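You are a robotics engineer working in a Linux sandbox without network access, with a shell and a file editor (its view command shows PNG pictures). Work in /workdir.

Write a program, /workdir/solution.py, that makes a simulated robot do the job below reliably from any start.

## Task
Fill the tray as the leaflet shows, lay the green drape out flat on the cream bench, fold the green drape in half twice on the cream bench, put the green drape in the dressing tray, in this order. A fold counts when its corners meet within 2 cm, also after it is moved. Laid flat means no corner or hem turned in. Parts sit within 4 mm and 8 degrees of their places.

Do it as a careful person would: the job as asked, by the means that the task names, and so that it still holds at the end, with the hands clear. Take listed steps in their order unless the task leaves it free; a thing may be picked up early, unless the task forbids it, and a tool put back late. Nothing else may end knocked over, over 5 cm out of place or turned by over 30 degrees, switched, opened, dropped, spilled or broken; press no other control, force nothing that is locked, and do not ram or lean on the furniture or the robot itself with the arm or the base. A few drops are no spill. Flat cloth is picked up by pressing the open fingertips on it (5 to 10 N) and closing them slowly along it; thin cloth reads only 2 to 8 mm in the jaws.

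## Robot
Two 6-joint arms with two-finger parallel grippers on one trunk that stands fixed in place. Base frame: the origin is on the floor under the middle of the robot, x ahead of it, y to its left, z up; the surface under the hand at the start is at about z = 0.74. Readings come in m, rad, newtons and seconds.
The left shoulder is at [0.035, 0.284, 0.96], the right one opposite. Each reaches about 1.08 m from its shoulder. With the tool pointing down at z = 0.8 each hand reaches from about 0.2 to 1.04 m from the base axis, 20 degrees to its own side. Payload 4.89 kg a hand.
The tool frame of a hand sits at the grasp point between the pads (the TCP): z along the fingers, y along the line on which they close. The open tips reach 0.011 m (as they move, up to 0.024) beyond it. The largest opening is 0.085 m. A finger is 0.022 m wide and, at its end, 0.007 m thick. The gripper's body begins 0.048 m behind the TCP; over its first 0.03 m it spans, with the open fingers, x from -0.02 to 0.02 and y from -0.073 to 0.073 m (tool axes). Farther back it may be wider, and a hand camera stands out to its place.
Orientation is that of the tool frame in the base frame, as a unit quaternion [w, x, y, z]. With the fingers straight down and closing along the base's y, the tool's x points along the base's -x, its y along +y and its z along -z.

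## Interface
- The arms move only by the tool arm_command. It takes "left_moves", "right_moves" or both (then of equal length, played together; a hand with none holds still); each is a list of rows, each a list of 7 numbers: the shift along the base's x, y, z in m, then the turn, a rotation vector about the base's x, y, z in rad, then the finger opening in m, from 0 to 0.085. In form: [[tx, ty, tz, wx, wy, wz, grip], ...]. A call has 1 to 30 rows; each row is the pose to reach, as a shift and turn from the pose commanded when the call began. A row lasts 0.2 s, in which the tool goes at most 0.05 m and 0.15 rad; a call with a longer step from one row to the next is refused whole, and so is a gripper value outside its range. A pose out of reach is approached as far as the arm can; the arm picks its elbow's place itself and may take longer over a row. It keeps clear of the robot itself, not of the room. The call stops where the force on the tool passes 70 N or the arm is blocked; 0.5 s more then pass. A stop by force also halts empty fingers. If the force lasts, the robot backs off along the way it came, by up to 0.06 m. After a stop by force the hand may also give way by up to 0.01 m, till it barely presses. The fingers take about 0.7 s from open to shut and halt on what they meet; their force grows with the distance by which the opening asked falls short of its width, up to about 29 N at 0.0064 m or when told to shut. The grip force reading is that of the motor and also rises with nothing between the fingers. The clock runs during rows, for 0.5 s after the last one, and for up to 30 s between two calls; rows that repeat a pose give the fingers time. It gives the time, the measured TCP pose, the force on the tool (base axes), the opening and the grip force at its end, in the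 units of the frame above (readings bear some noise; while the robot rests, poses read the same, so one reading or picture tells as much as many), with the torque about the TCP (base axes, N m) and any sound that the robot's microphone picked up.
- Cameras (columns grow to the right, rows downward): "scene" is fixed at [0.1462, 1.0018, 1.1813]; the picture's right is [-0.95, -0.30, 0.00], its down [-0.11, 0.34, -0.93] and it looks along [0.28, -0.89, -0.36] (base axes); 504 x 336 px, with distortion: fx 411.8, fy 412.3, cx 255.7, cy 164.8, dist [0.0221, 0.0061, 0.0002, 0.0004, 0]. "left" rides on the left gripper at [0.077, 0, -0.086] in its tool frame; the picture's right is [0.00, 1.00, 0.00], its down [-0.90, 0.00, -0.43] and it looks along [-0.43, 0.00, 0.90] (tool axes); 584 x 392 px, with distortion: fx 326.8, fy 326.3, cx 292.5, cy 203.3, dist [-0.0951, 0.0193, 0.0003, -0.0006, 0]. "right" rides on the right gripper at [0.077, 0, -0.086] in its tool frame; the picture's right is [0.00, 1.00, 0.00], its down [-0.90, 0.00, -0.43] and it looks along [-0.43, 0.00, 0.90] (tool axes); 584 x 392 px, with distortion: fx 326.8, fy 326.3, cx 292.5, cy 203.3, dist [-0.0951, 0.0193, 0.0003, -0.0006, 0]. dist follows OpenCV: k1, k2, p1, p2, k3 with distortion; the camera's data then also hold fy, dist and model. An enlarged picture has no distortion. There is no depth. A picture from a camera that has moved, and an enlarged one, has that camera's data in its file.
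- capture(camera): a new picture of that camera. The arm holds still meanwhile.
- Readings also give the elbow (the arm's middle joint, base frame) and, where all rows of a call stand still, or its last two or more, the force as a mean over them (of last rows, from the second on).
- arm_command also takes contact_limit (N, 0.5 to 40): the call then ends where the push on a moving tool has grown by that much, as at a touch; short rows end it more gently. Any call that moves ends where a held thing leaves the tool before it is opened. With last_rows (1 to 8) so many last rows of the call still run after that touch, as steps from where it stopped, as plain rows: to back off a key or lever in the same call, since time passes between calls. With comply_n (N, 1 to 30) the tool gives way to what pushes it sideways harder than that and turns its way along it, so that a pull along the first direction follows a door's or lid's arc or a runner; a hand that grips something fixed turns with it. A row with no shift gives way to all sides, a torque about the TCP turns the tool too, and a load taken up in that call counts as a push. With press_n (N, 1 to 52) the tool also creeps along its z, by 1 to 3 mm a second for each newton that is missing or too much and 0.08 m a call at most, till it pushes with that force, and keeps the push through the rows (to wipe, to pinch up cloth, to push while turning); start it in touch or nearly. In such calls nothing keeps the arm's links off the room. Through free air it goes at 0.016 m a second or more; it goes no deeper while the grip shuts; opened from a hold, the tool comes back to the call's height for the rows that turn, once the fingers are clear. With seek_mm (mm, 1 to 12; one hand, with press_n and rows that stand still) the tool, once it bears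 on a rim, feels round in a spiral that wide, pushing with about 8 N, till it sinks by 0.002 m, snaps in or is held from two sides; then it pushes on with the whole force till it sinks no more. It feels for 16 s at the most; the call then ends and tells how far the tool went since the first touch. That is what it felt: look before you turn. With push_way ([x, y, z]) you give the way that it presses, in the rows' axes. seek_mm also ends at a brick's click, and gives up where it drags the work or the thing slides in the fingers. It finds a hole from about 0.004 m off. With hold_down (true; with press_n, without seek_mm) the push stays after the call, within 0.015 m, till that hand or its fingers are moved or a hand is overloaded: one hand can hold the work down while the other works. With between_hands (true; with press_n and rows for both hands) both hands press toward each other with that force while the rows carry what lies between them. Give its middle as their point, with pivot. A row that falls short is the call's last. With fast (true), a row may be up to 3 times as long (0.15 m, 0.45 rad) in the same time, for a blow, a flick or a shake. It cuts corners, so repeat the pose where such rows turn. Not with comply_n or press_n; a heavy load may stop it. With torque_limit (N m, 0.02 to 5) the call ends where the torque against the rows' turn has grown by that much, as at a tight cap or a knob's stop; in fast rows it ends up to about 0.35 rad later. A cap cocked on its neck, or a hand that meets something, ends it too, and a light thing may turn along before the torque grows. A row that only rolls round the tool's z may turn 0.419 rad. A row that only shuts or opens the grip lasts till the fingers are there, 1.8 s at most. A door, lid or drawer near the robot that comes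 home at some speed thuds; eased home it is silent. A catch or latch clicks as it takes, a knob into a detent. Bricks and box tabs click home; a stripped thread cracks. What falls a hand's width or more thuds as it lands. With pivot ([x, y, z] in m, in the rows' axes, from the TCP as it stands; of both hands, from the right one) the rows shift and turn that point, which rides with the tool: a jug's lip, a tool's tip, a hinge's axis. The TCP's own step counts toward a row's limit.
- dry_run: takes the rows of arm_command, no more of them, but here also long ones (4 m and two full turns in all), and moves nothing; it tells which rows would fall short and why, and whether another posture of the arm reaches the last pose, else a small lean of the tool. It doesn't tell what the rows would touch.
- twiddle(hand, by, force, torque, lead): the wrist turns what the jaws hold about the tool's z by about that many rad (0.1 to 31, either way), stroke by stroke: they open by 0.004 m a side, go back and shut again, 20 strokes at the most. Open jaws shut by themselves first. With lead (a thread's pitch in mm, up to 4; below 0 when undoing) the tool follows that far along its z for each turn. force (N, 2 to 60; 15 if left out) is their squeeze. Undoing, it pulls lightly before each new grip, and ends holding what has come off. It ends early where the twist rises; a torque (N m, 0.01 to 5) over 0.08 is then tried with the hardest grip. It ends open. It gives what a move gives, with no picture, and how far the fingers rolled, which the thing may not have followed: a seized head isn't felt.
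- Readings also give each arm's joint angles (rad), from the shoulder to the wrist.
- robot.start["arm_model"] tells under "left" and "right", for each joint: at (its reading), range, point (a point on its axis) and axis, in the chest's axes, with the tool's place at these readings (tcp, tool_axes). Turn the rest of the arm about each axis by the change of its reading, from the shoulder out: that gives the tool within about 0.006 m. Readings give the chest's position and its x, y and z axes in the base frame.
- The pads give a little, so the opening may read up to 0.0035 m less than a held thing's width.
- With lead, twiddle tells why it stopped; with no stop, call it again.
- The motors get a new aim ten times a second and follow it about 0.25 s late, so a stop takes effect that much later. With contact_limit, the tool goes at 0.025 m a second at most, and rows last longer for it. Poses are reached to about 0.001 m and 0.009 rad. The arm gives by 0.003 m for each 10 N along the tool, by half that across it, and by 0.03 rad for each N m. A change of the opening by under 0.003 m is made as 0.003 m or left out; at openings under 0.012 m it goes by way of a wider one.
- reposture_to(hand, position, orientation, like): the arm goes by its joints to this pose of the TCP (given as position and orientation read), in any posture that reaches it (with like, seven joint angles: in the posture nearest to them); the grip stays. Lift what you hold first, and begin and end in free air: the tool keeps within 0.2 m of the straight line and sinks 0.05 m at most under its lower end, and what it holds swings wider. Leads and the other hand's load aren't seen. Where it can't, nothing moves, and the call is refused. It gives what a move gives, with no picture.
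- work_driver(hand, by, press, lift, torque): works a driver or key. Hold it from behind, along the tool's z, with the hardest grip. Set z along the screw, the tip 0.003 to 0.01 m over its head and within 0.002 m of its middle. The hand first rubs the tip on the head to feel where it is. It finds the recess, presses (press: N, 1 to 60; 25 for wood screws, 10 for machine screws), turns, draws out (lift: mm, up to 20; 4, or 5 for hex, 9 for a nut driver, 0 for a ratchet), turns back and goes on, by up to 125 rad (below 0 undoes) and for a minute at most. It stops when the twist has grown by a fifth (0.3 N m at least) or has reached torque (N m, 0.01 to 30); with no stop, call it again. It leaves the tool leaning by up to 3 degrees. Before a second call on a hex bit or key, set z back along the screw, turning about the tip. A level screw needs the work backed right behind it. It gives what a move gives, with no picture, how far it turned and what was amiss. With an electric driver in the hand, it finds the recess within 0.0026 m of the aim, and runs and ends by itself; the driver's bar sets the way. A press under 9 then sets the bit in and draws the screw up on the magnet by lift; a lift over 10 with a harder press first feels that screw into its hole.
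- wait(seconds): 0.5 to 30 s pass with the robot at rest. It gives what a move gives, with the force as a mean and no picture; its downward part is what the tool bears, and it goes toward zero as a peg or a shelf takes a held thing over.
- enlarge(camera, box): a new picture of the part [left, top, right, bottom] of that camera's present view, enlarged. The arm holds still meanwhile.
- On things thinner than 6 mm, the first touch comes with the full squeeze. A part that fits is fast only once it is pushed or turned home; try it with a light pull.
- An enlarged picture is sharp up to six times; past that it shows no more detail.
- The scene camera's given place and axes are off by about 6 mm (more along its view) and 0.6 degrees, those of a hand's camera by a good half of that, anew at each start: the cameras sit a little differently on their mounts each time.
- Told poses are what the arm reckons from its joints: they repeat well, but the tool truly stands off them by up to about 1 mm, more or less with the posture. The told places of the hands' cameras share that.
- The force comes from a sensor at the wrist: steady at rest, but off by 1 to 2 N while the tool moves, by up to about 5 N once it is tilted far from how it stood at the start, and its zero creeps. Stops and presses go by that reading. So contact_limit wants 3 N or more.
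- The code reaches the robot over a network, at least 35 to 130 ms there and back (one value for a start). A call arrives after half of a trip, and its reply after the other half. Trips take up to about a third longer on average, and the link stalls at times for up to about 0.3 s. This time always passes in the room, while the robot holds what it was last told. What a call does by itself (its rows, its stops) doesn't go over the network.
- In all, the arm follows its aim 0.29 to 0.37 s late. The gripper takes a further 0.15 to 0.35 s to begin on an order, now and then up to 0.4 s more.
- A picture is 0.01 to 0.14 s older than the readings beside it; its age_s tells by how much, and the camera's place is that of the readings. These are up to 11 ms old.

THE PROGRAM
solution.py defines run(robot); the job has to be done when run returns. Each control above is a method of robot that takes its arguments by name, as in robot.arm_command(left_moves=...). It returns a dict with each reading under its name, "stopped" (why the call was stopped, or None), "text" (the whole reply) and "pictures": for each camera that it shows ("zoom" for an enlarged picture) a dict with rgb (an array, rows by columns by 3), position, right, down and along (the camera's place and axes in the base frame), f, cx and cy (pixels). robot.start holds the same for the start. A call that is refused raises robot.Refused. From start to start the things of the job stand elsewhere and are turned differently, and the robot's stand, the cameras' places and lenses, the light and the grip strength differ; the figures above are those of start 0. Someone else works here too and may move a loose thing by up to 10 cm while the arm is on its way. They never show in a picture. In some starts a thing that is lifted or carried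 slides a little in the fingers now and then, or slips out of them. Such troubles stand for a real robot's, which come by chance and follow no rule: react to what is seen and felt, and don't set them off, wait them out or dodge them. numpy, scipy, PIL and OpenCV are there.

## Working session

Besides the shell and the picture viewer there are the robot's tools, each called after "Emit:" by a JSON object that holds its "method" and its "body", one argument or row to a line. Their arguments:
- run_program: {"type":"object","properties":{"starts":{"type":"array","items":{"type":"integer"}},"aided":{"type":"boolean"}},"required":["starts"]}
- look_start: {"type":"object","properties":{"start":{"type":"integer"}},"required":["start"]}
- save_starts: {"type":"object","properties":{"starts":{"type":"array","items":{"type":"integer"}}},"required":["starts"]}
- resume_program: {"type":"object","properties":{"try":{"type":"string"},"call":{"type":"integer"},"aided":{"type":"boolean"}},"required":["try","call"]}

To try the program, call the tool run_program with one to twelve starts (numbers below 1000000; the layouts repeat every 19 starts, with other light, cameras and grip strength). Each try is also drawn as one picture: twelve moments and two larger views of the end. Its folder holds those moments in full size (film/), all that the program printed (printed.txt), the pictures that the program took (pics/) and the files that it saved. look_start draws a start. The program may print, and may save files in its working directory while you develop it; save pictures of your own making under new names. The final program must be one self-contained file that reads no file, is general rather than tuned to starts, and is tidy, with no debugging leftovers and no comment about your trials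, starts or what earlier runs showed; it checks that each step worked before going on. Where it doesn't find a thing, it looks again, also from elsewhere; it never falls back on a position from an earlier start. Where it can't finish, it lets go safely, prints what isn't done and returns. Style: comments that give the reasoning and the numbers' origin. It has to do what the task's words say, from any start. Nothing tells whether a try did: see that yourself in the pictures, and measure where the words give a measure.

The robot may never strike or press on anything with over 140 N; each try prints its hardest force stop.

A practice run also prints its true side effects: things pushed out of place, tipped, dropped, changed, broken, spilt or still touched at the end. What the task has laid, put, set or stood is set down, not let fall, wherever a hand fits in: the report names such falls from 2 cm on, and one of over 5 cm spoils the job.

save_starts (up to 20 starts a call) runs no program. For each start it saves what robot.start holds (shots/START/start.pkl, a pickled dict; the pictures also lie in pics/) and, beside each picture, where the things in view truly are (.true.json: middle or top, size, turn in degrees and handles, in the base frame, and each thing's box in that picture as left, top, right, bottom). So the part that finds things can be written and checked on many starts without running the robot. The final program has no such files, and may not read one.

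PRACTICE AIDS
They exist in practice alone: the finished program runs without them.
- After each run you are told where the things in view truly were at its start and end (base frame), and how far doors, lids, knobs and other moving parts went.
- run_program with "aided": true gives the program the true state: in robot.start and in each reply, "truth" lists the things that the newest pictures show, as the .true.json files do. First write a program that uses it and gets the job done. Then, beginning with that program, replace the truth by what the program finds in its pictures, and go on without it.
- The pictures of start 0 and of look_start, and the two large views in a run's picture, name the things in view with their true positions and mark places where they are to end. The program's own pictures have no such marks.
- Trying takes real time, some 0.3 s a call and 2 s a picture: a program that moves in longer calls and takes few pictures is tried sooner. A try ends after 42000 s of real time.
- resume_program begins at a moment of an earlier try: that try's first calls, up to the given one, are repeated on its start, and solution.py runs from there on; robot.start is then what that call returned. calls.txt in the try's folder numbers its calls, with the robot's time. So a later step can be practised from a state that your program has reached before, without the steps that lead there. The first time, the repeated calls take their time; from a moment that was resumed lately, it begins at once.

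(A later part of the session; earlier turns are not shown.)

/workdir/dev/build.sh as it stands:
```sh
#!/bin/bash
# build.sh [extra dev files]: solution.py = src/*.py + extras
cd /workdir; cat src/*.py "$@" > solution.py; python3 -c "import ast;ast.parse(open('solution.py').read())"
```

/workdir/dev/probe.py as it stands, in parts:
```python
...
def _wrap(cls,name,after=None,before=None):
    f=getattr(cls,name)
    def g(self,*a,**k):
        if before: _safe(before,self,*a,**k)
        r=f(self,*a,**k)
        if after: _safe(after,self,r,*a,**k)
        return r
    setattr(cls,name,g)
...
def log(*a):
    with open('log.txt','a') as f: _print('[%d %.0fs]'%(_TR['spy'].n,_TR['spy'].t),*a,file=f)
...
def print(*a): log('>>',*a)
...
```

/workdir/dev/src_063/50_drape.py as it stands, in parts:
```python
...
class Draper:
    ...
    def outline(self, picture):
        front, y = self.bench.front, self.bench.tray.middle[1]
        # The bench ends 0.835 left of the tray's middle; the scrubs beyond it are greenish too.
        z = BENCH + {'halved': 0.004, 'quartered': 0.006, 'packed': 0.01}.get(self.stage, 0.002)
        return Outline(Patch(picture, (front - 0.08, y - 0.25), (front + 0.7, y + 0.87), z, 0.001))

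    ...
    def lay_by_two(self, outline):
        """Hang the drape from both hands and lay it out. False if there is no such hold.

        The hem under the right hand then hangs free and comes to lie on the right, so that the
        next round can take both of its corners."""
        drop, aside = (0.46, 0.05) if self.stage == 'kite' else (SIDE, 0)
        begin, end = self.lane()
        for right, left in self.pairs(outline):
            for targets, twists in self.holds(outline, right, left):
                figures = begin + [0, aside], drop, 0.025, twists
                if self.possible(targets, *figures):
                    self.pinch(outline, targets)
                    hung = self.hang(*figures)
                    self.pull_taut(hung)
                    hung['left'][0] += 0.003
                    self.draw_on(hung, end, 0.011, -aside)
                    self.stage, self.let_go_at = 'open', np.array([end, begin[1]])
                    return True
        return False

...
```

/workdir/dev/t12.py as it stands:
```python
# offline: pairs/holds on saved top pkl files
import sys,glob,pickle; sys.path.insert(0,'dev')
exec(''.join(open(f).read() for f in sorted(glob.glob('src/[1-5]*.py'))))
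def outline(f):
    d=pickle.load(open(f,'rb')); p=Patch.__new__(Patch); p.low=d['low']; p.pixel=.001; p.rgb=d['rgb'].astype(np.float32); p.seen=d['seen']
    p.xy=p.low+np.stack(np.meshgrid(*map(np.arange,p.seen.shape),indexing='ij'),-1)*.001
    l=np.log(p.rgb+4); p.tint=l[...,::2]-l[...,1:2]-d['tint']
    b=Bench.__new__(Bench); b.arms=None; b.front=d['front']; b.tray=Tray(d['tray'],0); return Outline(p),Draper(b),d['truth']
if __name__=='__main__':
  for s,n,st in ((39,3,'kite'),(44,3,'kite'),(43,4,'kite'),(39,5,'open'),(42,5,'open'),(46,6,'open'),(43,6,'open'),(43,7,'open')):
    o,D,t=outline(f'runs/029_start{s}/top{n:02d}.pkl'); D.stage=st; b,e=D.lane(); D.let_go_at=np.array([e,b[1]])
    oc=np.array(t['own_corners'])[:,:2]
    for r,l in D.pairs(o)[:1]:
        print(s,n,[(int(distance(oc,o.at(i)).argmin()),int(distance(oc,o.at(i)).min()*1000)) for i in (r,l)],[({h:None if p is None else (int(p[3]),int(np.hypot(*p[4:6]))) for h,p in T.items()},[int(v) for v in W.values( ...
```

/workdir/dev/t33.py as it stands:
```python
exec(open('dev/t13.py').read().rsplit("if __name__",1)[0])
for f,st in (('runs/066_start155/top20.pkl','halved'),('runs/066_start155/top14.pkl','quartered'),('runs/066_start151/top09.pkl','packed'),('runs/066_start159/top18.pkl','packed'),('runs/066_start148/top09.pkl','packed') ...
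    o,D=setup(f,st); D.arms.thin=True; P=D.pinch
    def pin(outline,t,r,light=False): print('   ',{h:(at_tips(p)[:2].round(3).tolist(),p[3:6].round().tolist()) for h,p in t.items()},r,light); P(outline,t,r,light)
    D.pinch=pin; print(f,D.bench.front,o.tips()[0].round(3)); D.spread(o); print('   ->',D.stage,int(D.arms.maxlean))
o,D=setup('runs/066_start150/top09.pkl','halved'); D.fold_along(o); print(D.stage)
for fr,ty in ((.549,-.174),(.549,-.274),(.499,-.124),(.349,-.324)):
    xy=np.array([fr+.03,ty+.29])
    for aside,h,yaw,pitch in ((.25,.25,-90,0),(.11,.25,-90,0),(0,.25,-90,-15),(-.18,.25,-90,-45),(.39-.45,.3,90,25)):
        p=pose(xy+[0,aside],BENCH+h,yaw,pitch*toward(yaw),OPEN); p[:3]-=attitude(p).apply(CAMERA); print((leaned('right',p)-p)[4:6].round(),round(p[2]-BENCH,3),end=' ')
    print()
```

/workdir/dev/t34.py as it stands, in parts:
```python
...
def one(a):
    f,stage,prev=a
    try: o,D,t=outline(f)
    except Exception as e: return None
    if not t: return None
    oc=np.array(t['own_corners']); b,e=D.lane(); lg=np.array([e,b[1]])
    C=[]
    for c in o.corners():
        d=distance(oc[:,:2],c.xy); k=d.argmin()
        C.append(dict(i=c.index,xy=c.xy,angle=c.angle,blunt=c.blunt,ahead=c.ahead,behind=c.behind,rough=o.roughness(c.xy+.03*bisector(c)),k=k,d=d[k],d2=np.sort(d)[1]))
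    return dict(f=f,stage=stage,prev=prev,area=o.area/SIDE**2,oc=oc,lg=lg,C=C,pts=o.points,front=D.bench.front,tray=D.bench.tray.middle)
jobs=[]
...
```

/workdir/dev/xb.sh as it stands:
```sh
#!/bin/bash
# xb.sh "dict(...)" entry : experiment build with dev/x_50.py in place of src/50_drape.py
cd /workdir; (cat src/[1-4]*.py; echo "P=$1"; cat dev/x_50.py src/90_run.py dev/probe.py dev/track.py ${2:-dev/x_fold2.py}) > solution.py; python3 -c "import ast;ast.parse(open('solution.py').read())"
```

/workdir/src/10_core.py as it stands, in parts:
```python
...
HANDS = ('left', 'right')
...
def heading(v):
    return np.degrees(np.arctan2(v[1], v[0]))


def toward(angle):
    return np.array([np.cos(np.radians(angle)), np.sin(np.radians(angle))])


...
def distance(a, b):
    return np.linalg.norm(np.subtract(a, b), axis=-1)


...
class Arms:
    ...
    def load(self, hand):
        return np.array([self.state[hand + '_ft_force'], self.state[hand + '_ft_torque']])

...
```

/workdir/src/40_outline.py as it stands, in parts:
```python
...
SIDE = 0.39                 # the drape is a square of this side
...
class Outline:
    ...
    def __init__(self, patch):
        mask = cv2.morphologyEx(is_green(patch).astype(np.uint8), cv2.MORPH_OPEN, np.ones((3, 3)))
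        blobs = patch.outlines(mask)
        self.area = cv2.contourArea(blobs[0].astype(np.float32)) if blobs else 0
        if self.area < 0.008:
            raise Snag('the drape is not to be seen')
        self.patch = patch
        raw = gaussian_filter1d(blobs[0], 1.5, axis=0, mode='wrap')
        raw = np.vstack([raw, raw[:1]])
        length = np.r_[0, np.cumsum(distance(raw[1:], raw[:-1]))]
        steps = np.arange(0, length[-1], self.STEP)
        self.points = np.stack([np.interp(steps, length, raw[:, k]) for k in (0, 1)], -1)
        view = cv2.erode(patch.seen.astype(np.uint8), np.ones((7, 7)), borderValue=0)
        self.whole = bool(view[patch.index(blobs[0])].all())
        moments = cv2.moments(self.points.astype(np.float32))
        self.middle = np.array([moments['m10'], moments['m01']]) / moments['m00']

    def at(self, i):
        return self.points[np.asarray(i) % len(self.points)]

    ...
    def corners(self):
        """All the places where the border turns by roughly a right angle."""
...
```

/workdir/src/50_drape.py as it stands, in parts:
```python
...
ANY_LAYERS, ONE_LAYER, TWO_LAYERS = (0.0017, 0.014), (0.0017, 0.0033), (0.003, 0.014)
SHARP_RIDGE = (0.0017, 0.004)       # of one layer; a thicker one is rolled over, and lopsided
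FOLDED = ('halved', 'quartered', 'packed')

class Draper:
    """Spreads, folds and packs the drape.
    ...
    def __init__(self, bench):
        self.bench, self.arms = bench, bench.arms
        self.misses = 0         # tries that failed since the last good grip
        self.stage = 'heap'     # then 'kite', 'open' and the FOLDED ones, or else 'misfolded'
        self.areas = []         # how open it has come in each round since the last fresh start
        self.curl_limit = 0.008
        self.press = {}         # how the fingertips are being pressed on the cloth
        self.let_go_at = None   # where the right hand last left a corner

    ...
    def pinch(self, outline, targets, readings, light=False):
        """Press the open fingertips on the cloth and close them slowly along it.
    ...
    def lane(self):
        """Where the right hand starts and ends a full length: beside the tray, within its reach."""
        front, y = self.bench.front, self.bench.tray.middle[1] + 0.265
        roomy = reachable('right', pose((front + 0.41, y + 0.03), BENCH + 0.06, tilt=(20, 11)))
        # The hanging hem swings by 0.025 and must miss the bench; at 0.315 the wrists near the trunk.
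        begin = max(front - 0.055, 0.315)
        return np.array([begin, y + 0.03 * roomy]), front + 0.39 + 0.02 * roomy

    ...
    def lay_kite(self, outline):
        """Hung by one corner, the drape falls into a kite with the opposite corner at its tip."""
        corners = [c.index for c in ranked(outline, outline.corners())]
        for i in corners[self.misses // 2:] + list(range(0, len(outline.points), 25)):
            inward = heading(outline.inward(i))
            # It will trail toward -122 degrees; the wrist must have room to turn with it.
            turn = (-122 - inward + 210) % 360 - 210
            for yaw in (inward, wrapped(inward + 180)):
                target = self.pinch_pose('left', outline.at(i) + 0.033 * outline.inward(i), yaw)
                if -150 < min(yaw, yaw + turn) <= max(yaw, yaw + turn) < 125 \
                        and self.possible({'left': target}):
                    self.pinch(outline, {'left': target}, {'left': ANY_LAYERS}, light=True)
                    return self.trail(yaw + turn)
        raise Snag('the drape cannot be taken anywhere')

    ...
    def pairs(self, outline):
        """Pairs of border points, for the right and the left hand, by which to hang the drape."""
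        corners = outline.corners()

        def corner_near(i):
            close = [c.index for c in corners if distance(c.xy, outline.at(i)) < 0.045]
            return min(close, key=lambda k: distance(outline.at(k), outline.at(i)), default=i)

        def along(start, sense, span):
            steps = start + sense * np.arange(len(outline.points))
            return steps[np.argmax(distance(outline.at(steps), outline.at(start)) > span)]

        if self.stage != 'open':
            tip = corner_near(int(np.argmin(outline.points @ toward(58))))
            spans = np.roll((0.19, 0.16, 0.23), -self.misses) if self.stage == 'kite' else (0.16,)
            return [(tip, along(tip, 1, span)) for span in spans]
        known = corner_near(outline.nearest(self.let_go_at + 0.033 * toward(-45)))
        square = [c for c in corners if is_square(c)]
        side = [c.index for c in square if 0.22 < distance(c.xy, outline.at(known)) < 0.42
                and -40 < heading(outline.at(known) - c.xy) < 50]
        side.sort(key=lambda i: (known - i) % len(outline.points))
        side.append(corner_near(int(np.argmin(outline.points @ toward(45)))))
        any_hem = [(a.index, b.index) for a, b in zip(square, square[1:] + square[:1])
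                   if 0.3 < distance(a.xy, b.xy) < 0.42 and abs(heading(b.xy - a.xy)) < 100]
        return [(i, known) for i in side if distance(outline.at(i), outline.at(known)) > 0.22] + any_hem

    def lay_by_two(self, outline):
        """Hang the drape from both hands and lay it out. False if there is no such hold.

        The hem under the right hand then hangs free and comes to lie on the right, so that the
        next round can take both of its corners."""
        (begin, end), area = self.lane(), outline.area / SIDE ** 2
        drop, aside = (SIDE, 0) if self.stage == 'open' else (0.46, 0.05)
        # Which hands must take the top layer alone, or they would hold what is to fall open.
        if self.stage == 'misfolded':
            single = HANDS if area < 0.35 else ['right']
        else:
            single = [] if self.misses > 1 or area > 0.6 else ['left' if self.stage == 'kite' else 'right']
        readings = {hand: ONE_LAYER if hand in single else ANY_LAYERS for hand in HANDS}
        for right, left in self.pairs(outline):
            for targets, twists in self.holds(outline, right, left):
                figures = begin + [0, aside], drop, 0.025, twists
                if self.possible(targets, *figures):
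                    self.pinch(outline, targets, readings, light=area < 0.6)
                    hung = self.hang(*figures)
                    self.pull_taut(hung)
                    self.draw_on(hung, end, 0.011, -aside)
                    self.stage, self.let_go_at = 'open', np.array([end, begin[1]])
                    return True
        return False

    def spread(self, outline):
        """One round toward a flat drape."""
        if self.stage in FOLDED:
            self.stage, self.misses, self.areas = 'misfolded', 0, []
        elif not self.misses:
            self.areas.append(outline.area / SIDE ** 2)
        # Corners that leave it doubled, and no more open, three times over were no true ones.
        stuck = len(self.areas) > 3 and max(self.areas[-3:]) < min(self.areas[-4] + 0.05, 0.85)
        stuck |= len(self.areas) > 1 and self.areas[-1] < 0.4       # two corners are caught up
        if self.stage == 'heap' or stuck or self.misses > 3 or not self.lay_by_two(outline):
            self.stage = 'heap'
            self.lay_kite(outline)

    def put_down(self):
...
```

```bash
cd /workdir && cat > dev/t36.py <<'EOF'
exec(open('dev/t12.py').read().rsplit("if __name__",1)[0])
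R=pickle.load(open('out/corners.pkl','rb'))
from collections import Counter
S=[]
for r in R:
    if r['stage']!='open': continue
    known=r['lg']+.033*toward(-45); d=distance(r['oc'][:,:2],known); k=d.argmin()
    if not(d[k]<.05 and np.sort(d)[1]>.06): continue
    ki=int(distance(r['pts'],known).argmin()); close=[c for c in r['C'] if distance(c['xy'],r['pts'][ki])<.045]
    if close: ki=min(close,key=lambda c:distance(r['pts'][c['i']],r['pts'][ki]))['i']
    kp=r['pts'][ki]; C=[]
    for c in r['C']:
        c=dict(c); c['dist']=distance(c['xy'],kp); c['h']=heading(kp-c['xy']); c['ord']=(ki-c['i'])%len(r['pts'])*.002
        c['lab']='-' if c['d']>.02 else 'A' if (c['k']-k)%2 else 'D'; c['short']=min(np.linalg.norm(c['ahead']),np.linalg.norm(c['behind']))
        if c['dist']>.08: C.append(c)
    S.append((r,C))
def ev(name,rule):
    n=Counter()
    for r,C in S:
        c=rule(C); n[('<.4' if r['area']<.4 else '<.6' if r['area']<.6 else '>.6',c['lab'] if c else 'none'+('A' if any(c['lab']=='A' and -60<c['h']<50 for c in C) else ''))]+=1
    print(name,' '.join(f'{a}{b}:{v}' for (a,b),v in sorted(n.items())))
sq=lambda c,t=22:abs(c['angle']-90)<t and c['blunt']<.007
ev('old',lambda C:min([c for c in C if sq(c) and .22<c['dist']<.42 and -40<c['h']<50],key=lambda c:c['ord'],default=None))
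for lo in (.16,.2,.22):
  for hi in (.395,.405,.42):
    for w in (.0,.003,.006):
        ev(f'{lo} {hi} {w}',lambda C:min([c for c in C if sq(c) and lo<c['dist']<hi and -40<c['h']<50],key=lambda c:c['dist']+w*abs(c['angle']-90)-.002*c['h'],default=None))
pickle.dump(S,open('out/open.pkl','wb'))
EOF
python3 dev/t36.py
```

```text
old <.4-:7 <.4A:16 <.4D:6 <.4none:16 <.4noneA:6 <.6-:8 <.6A:45 <.6D:2 <.6none:2 >.6-:9 >.6A:288 >.6none:8 >.6noneA:2
0.16 0.395 0.0 <.4-:9 <.4A:19 <.4D:3 <.4none:17 <.4noneA:3 <.6-:7 <.6A:46 <.6D:1 <.6none:3 >.6-:8 >.6A:283 >.6none:9 >.6noneA:7
0.16 0.395 0.003 <.4-:8 <.4A:20 <.4D:3 <.4none:17 <.4noneA:3 <.6-:7 <.6A:46 <.6D:1 <.6none:3 >.6-:8 >.6A:283 >.6none:9 >.6noneA:7
0.16 0.395 0.006 <.4-:8 <.4A:20 <.4D:3 <.4none:17 <.4noneA:3 <.6-:7 <.6A:46 <.6D:1 <.6none:3 >.6-:8 >.6A:283 >.6none:9 >.6noneA:7
0.16 0.405 0.0 <.4-:9 <.4A:19 <.4D:3 <.4none:17 <.4noneA:3 <.6-:7 <.6A:46 <.6D:1 <.6none:3 >.6-:9 >.6A:288 >.6none:8 >.6noneA:2
0.16 0.405 0.003 <.4-:8 <.4A:20 <.4D:3 <.4none:17 <.4noneA:3 <.6-:7 <.6A:46 <.6D:1 <.6none:3 >.6-:9 >.6A:288 >.6none:8 >.6noneA:2
0.16 0.405 0.006 <.4-:8 <.4A:20 <.4D:3 <.4none:17 <.4noneA:3 <.6-:7 <.6A:46 <.6D:1 <.6none:3 >.6-:9 >.6A:288 >.6none:8 >.6noneA:2
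0.16 0.42 0.0 <.4-:9 <.4A:19 <.4D:5 <.4none:15 <.4noneA:3 <.6-:8 <.6A:46 <.6D:1 <.6none:2 >.6-:9 >.6A:288 >.6none:8 >.6noneA:2
0.16 0.42 0.003 <.4-:8 <.4A:20 <.4D:5 <.4none:15 <.4noneA:3 <.6-:8 <.6A:46 <.6D:1 <.6none:2 >.6-:9 >.6A:288 >.6none:8 >.6noneA:2
0.16 0.42 0.006 <.4-:8 <.4A:20 <.4D:5 <.4none:15 <.4noneA:3 <.6-:8 <.6A:46 <.6D:1 <.6none:2 >.6-:9 >.6A:288 >.6none:8 >.6noneA:2
0.2 0.395 0.0 <.4-:8 <.4A:17 <.4D:4 <.4none:18 <.4noneA:4 <.6-:7 <.6A:45 <.6D:2 <.6none:3 >.6-:8 >.6A:283 >.6none:9 >.6noneA:7
0.2 0.395 0.003 <.4-:7 <.4A:18 <.4D:4 <.4none:18 <.4noneA:4 <.6-:7 <.6A:45 <.6D:2 <.6none:3 >.6-:8 >.6A:283 >.6none:9 >.6noneA:7
0.2 0.395 0.006 <.4-:7 <.4A:18 <.4D:4 <.4none:18 <.4noneA:4 <.6-:7 <.6A:45 <.6D:2 <.6none:3 >.6-:8 >.6A:283 >.6none:9 >.6noneA:7
0.2 0.405 0.0 <.4-:8 <.4A:17 <.4D:4 <.4none:18 <.4noneA:4 <.6-:7 <.6A:45 <.6D:2 <.6none:3 >.6-:9 >.6A:288 >.6none:8 >.6noneA:2
0.2 0.405 0.003 <.4-:7 <.4A:18 <.4D:4 <.4none:18 <.4noneA:4 <.6-:7 <.6A:45 <.6D:2 <.6none:3 >.6-:9 >.6A:288 >.6none:8 >.6noneA:2
0.2 0.405 0.006 <.4-:7 <.4A:18 <.4D:4 <.4none:18 <.4noneA:4 <.6-:7 <.6A:45 <.6D:2 <.6none:3 >.6-:9 >.6A:288 >.6none:8 >.6noneA:2
0.2 0.42 0.0 <.4-:8 <.4A:17 <.4D:6 <.4none:16 <.4noneA:4 <.6-:8 <.6A:45 <.6D:2 <.6none:2 >.6-:9 >.6A:288 >.6none:8 >.6noneA:2
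0.2 0.42 0.003 <.4-:7 <.4A:18 <.4D:6 <.4none:16 <.4noneA:4 <.6-:8 <.6A:45 <.6D:2 <.6none:2 >.6-:9 >.6A:288 >.6none:8 >.6noneA:2
0.2 0.42 0.006 <.4-:7 <.4A:18 <.4D:6 <.4none:16 <.4noneA:4 <.6-:8 <.6A:45 <.6D:2 <.6none:2 >.6-:9 >.6A:288 >.6none:8 >.6noneA:2
0.22 0.395 0.0 <.4-:7 <.4A:16 <.4D:4 <.4none:18 <.4noneA:6 <.6-:7 <.6A:45 <.6D:2 <.6none:3 >.6-:8 >.6A:283 >.6none:9 >.6noneA:7
0.22 0.395 0.003 <.4-:6 <.4A:17 <.4D:4 <.4none:18 <.4noneA:6 <.6-:7 <.6A:45 <.6D:2 <.6none:3 >.6-:8 >.6A:283 >.6none:9 >.6noneA:7
0.22 0.395 0.006 <.4-:6 <.4A:17 <.4D:4 <.4none:18 <.4noneA:6 <.6-:7 <.6A:45 <.6D:2 <.6none:3 >.6-:8 >.6A:283 >.6none:9 >.6noneA:7
0.22 0.405 0.0 <.4-:7 <.4A:16 <.4D:4 <.4none:18 <.4noneA:6 <.6-:7 <.6A:45 <.6D:2 <.6none:3 >.6-:9 >.6A:288 >.6none:8 >.6noneA:2
0.22 0.405 0.003 <.4-:6 <.4A:17 <.4D:4 <.4none:18 <.4noneA:6 <.6-:7 <.6A:45 <.6D:2 <.6none:3 >.6-:9 >.6A:288 >.6none:8 >.6noneA:2
0.22 0.405 0.006 <.4-:6 <.4A:17 <.4D:4 <.4none:18 <.4noneA:6 <.6-:7 <.6A:45 <.6D:2 <.6none:3 >.6-:9 >.6A:288 >.6none:8 >.6noneA:2
0.22 0.42 0.0 <.4-:7 <.4A:16 <.4D:6 <.4none:16 <.4noneA:6 <.6-:8 <.6A:45 <.6D:2 <.6none:2 >.6-:9 >.6A:288 >.6none:8 >.6noneA:2
0.22 0.42 0.003 <.4-:6 <.4A:17 <.4D:6 <.4none:16 <.4noneA:6 <.6-:8 <.6A:45 <.6D:2 <.6none:2 >.6-:9 >.6A:288 >.6none:8 >.6noneA:2
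0.22 0.42 0.006 <.4-:6 <.4A:17 <.4D:6 <.4none:16 <.4noneA:6 <.6-:8 <.6A:45 <.6D:2 <.6none:2 >.6-:9 >.6A:288 >.6none:8 >.6noneA:2
```

```bash
cd /workdir && cat > dev/t37.py <<'EOF'
exec(open('dev/t12.py').read().rsplit("if __name__",1)[0])
import re
R={r['f']:r for r in pickle.load(open('out/corners.pkl','rb'))}; S=pickle.load(open('out/open.pkl','rb'))
sq=lambda c,t=22:abs(c['angle']-90)<t and c['blunt']<.007
for r,C in S:
    if r['area']>.55: continue
    c=min([c for c in C if sq(c) and .22<c['dist']<.42 and -40<c['h']<50],key=lambda c:c['ord'],default=None)
    n=int(r['f'][-6:-4]); nx=R.get(r['f'][:-6]+'%02d.pkl'%(n+1))
    if not nx or nx['stage']!='open': continue
    L=open(r['f'][:-10]+'/log.txt').read(); seg=L.split(f'VIEW {n} ')[1].split('VIEW')[0]
    p=re.findall(r"'(left|right)': \(([\d.-]+)",seg.split('press')[0])
    print(r['f'][5:-4],'%.2f'%r['area'],c and (c['lab'],int(c['dist']*1000)),[a[0][0]+a[1] for a in p],'>>' in seg,'-> %.2f'%nx['area'])
EOF
python3 dev/t37.py
```

```text
030_start59/top07 0.54 ('A', 368) ['r2.7', 'l1.5'] True -> 0.55
031_start66/top12 0.49 ('A', 326) ['r1.3', 'l2.9'] True -> 0.47
031_start66/top13 0.47 ('A', 294) ['r1.9', 'l6.4'] False -> 0.73
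031_start68/top08 0.40 ('-', 272) ['r3.2', 'l2.4'] False -> 0.75
031_start68/top11 0.35 ('A', 308) ['r4.4', 'l2.8'] False -> 0.56
031_start70/top05 0.49 ('A', 346) ['r3.6', 'l4.0'] False -> 0.85
031_start72/top11 0.43 ('A', 376) ['r2.3', 'l3.0'] False -> 0.80
031_start81/top04 0.48 ('A', 345) ['r2.9', 'l2.9'] False -> 0.80
031_start81/top15 0.51 ('A', 369) ['r2.1', 'l2.9'] False -> 0.92
032_start100/top07 0.38 ('D', 379) ['r4.3', 'l2.6'] False -> 0.26
032_start100/top10 0.44 None ['r2.6', 'l4.0'] False -> 0.46
032_start100/top15 0.29 ('D', 394) ['r4.0', 'l2.3'] False -> 0.32
032_start84/top10 0.48 ('A', 343) ['r2.5', 'l2.7'] False -> 0.90
032_start87/top13 0.35 ('D', 407) ['r2.8', 'l3.2'] False -> 0.26
032_start87/top16 0.42 ('A', 341) ['r2.1', 'l2.4'] False -> 0.86
032_start89/top05 0.43 ('A', 361) ['r2.7', 'l2.4'] False -> 0.82
032_start97/top04 0.48 ('A', 339) ['r4.0', 'l3.2'] False -> 0.64
032_start97/top07 0.27 None ['r8.4', 'l3.6'] False -> 0.23
032_start97/top11 0.23 None ['r3.2', 'l3.6'] False -> 0.27
032_start97/top12 0.27 ('-', 280) ['r4.0', 'l11.5'] False -> 0.35
032_start97/top22 0.45 ('A', 372) ['r2.4', 'l0.0'] True -> 0.46
032_start97/top23 0.46 ('A', 369) ['r2.9', 'l0.0'] True -> 0.46
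032_start97/top24 0.46 ('A', 364) ['r2.4', 'l1.9'] False -> 0.85
051_start111/top14 0.41 ('D', 330) ['r3.6', 'l2.3'] False -> 0.35
051_start112/top22 0.51 ('A', 296) ['r2.8', 'l3.2'] False -> 0.97
051_start113/top04 0.47 ('-', 353) ['r1.9', 'l4.1'] False -> 0.89
051_start113/top14 0.41 ('A', 333) ['r3.7', 'l2.2'] False -> 0.98
051_start117/top08 0.45 ('-', 347) ['r7.7', 'l8.8'] False -> 0.66
051_start117/top18 0.51 ('-', 373) ['r5.9', 'l10.3'] False -> 0.89
051_start119/top04 0.50 ('A', 326) ['r2.5', 'l4.0'] False -> 0.81
051_start121/top04 0.42 ('A', 309) ['r2.9', 'l2.1'] False -> 0.97
051_start121/top24 0.43 ('A', 363) ['r2.9', 'l2.5'] False -> 0.96
051_start123/top15 0.43 ('A', 360) ['r3.6', 'l6.7'] False -> 0.93
051_start129/top08 0.42 ('A', 366) ['r3.7', 'l2.4'] False -> 0.79
051_start129/top20 0.55 ('A', 367) ['r2.7', 'l2.7'] False -> 0.96
051_start129/top28 0.49 ('A', 382) [] True -> 0.49
066_start151/top24 0.47 ('A', 354) ['l5.5', 'r6.7'] False -> 0.96
066_start153/top04 0.47 ('A', 386) ['l2.4', 'r2.4'] False -> 0.98
066_start153/top15 0.41 ('D', 394) ['l2.8', 'r3.2'] False -> 0.42
066_start155/top17 0.40 ('A', 349) ['l3.5', 'r2.4'] False -> 0.76
066_start155/top23 0.45 ('-', 406) ['l2.4', 'r2.7'] False -> 0.39
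066_start156/top04 0.47 ('A', 366) ['l2.6', 'r2.6'] False -> 0.99
```

```bash
cd /workdir && python3 - <<'EOF'
import re
s=open('src/50_drape.py').read()
def rep(a,b):
    global s
    assert s.count(a)==1,a
    s=s.replace(a,b)
rep("""SHARP_RIDGE = (0.0017, 0.004)       # of one layer; a thicker one is rolled over, and lopsided
""","""FEW_LAYERS = (0.0017, 0.0048)       # one or two
SHARP_RIDGE = (0.0017, 0.004)       # of one layer; a thicker one is rolled over, and lopsided
""")
rep("or else 'misfolded'","or 'misfolded' in half")
rep("""                    self.pinch(outline, {'left': target}, {'left': ANY_LAYERS}, light=True)
""","""                    reading = FEW_LAYERS if self.misses < 2 else ANY_LAYERS
                    self.pinch(outline, {'left': target}, {'left': reading}, light=True)
""")
rep("""        side = [c.index for c in square if 0.22 < distance(c.xy, outline.at(known)) < 0.42
                and -40 < heading(outline.at(known) - c.xy) < 50]
        side.sort(key=lambda i: (known - i) % len(outline.points))
        side.append(corner_near(int(np.argmin(outline.points @ toward(45)))))
        any_hem = [(a.index, b.index) for a, b in zip(square, square[1:] + square[:1])
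                   if 0.3 < distance(a.xy, b.xy) < 0.42 and abs(heading(b.xy - a.xy)) < 100]
        return [(i, known) for i in side if distance(outline.at(i), outline.at(known)) > 0.22] + any_hem
""","""        # In a narrow strip the hem lies slack, and a corner farther off is the opposite one.
        longest = 0.42 if outline.openness > 0.45 else 0.375
        side = [c for c in square if 0.17 < distance(c.xy, outline.at(known)) < longest
                and -40 < heading(outline.at(known) - c.xy) < 50]
        side.sort(key=lambda c: distance(c.xy, outline.at(known)) - 0.002 * heading(outline.at(known) - c.xy))
        pairs = [(c.index, known) for c in side]
        if outline.openness > 0.55:
            # The corner is tucked in: take the fold over it, or else any other whole hem.
            nearest = corner_near(int(np.argmin(outline.points @ toward(45))))
            pairs += [(nearest, known)] * int(distance(outline.at(nearest), outline.at(known)) > 0.22)
            pairs += [(a.index, b.index) for a, b in zip(square, square[1:] + square[:1])
                      if 0.3 < distance(a.xy, b.xy) < 0.42 and abs(heading(b.xy - a.xy)) < 100]
        return pairs
""")
rep("""        (begin, end), area = self.lane(), outline.area / SIDE ** 2
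""","""        begin, end = self.lane()
""")
rep("""        # Which hands must take the top layer alone, or they would hold what is to fall open.
        if self.stage == 'misfolded':
            single = HANDS if area < 0.35 else ['right']
        else:
            single = [] if self.misses > 1 or area > 0.6 else ['left' if self.stage == 'kite' else 'right']
        readings = {hand: ONE_LAYER if hand in single else ANY_LAYERS for hand in HANDS}
""","""        # A hand that took more than the top layer would hold what is to fall open.
        readings = {'left': ONE_LAYER if self.stage == 'kite' and self.misses < 2 else ANY_LAYERS,
                    'right': ONE_LAYER if self.stage == 'misfolded' else ANY_LAYERS}
""")
rep("light=area < 0.6)","light=outline.openness < 0.6)")
rep("""            self.stage, self.misses, self.areas = 'misfolded', 0, []
        elif not self.misses:
            self.areas.append(outline.area / SIDE ** 2)
""","""            self.stage = 'misfolded' if self.stage == 'halved' else 'heap'
            self.misses, self.areas = 0, []
        elif not self.misses:
            self.areas.append(outline.openness)
""")
rep("""        stuck |= len(self.areas) > 1 and self.areas[-1] < 0.4       # two corners are caught up
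        if self.stage == 'heap' or stuck or self.misses > 3 or not self.lay_by_two(outline):
            self.stage = 'heap'
            self.lay_kite(outline)
""","""        if self.stage != 'heap' and (stuck or self.misses > 3 or not self.lay_by_two(outline)):
            self.stage, self.misses = 'heap', 0
        if self.stage == 'heap':
            self.lay_kite(outline)
""")
open('src/50_drape.py','w').write(s)
s=open('src/40_outline.py').read()
rep("""        self.area = cv2.contourArea(blobs[0].astype(np.float32)) if blobs else 0
        if self.area < 0.008:
""","""        self.openness = cv2.contourArea(blobs[0].astype(np.float32)) / SIDE ** 2 if blobs else 0
        if self.openness < 0.05:
""")
open('src/40_outline.py','w').write(s)
EOF
sed -i 's/o.area\/SIDE\*\*2/o.openness/g' dev/probe.py dev/t34.py; grep -n "\.area\b" src/*.py dev/probe.py dev/track.py; python3 dev/t33.py 2>&1 | cut -c1-200 | head -24
```

```text
runs/066_start155/top20.pkl 0.3980000000000001 [0.435 0.   ]
    {'right': ([0.467, 0.038], [1.0, 12.0, 0.0]), 'left': ([0.579, 0.037], [1.0, -12.0, -0.0])} {'left': (0.0017, 0.014), 'right': (0.0017, 0.0033)} True
   -> open 12
runs/066_start155/top14.pkl 0.3980000000000001 [ 0.444 -0.012]
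    {'left': ([0.614, 0.008], [-49.0, 0.0, -0.0])} {'left': (0.0017, 0.0048)} True
   -> kite 0
runs/066_start151/top09.pkl 0.4010000000000001 [ 0.567 -0.336]
    {'left': ([0.611, -0.178], [-49.0, 0.0, -0.0])} {'left': (0.0017, 0.0048)} True
   -> kite 6
runs/066_start159/top18.pkl 0.5500000000000003 [ 0.723 -0.22 ]
    {'left': ([0.747, -0.05], [-44.0, 0.0, -0.0])} {'left': (0.0017, 0.0048)} True
   -> kite 6
runs/066_start148/top09.pkl 0.49900000000000017 [ 0.67  -0.141]
    {'left': ([0.854, -0.138], [-43.0, 12.0, -11.0])} {'left': (0.0017, 0.0048)} True
   -> kite 23
runs/066_start157/top05.pkl 0.5500000000000003 [ 0.785 -0.078]
    {'right': ([0.605, 0.204], [-154.0, -0.0, -0.0]), 'left': ([0.937, 0.35], [20.0, 0.0, 0.0])} {'left': (0.0017, 0.014), 'right': (0.0017, 0.014)} False
   -> open 16
runs/066_start150/top09.pkl 0.4000000000000001 [0.438 0.148]
    {'right': ([0.471, 0.186], [1.0, 12.0, 0.0]), 'left': ([0.584, 0.187], [1.0, -12.0, -0.0])} {'left': (0.0017, 0.014), 'right': (0.0017, 0.0033)} True
   -> open 16
quartered
[0. 0.] 0.164 [0. 0.] 0.164 [0. 0.] 0.147 [0. 0.] 0.135 [0. 0.] 0.255 
[0. 0.] 0.164 [0. 0.] 0.164 [0. 0.] 0.147 [0. 0.] 0.135 [0. 0.] 0.255 
```

```bash
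cd /workdir && cat > dev/batchC.py <<'EOF'


ROUNDS=28
def _a(s,r,robot):
    _TR['force']=np.random.default_rng(int(abs(robot.start['right_position'][0])*1e5)).random()<.6
_wrap(Bench,'__init__',_a)
_neat=Draper.is_neat
def _n(s,o):
    r=_neat(s,o)
    if r and s.stage=='halved' and _TR['force']:
        _TR['force']=False; log('>> FORCED'); return False
    return r
Draper.is_neat=_n
EOF
dev/build.sh dev/probe.py dev/track.py dev/batchC.py; cp -r src dev/src_068
```

```text
(no output)
```

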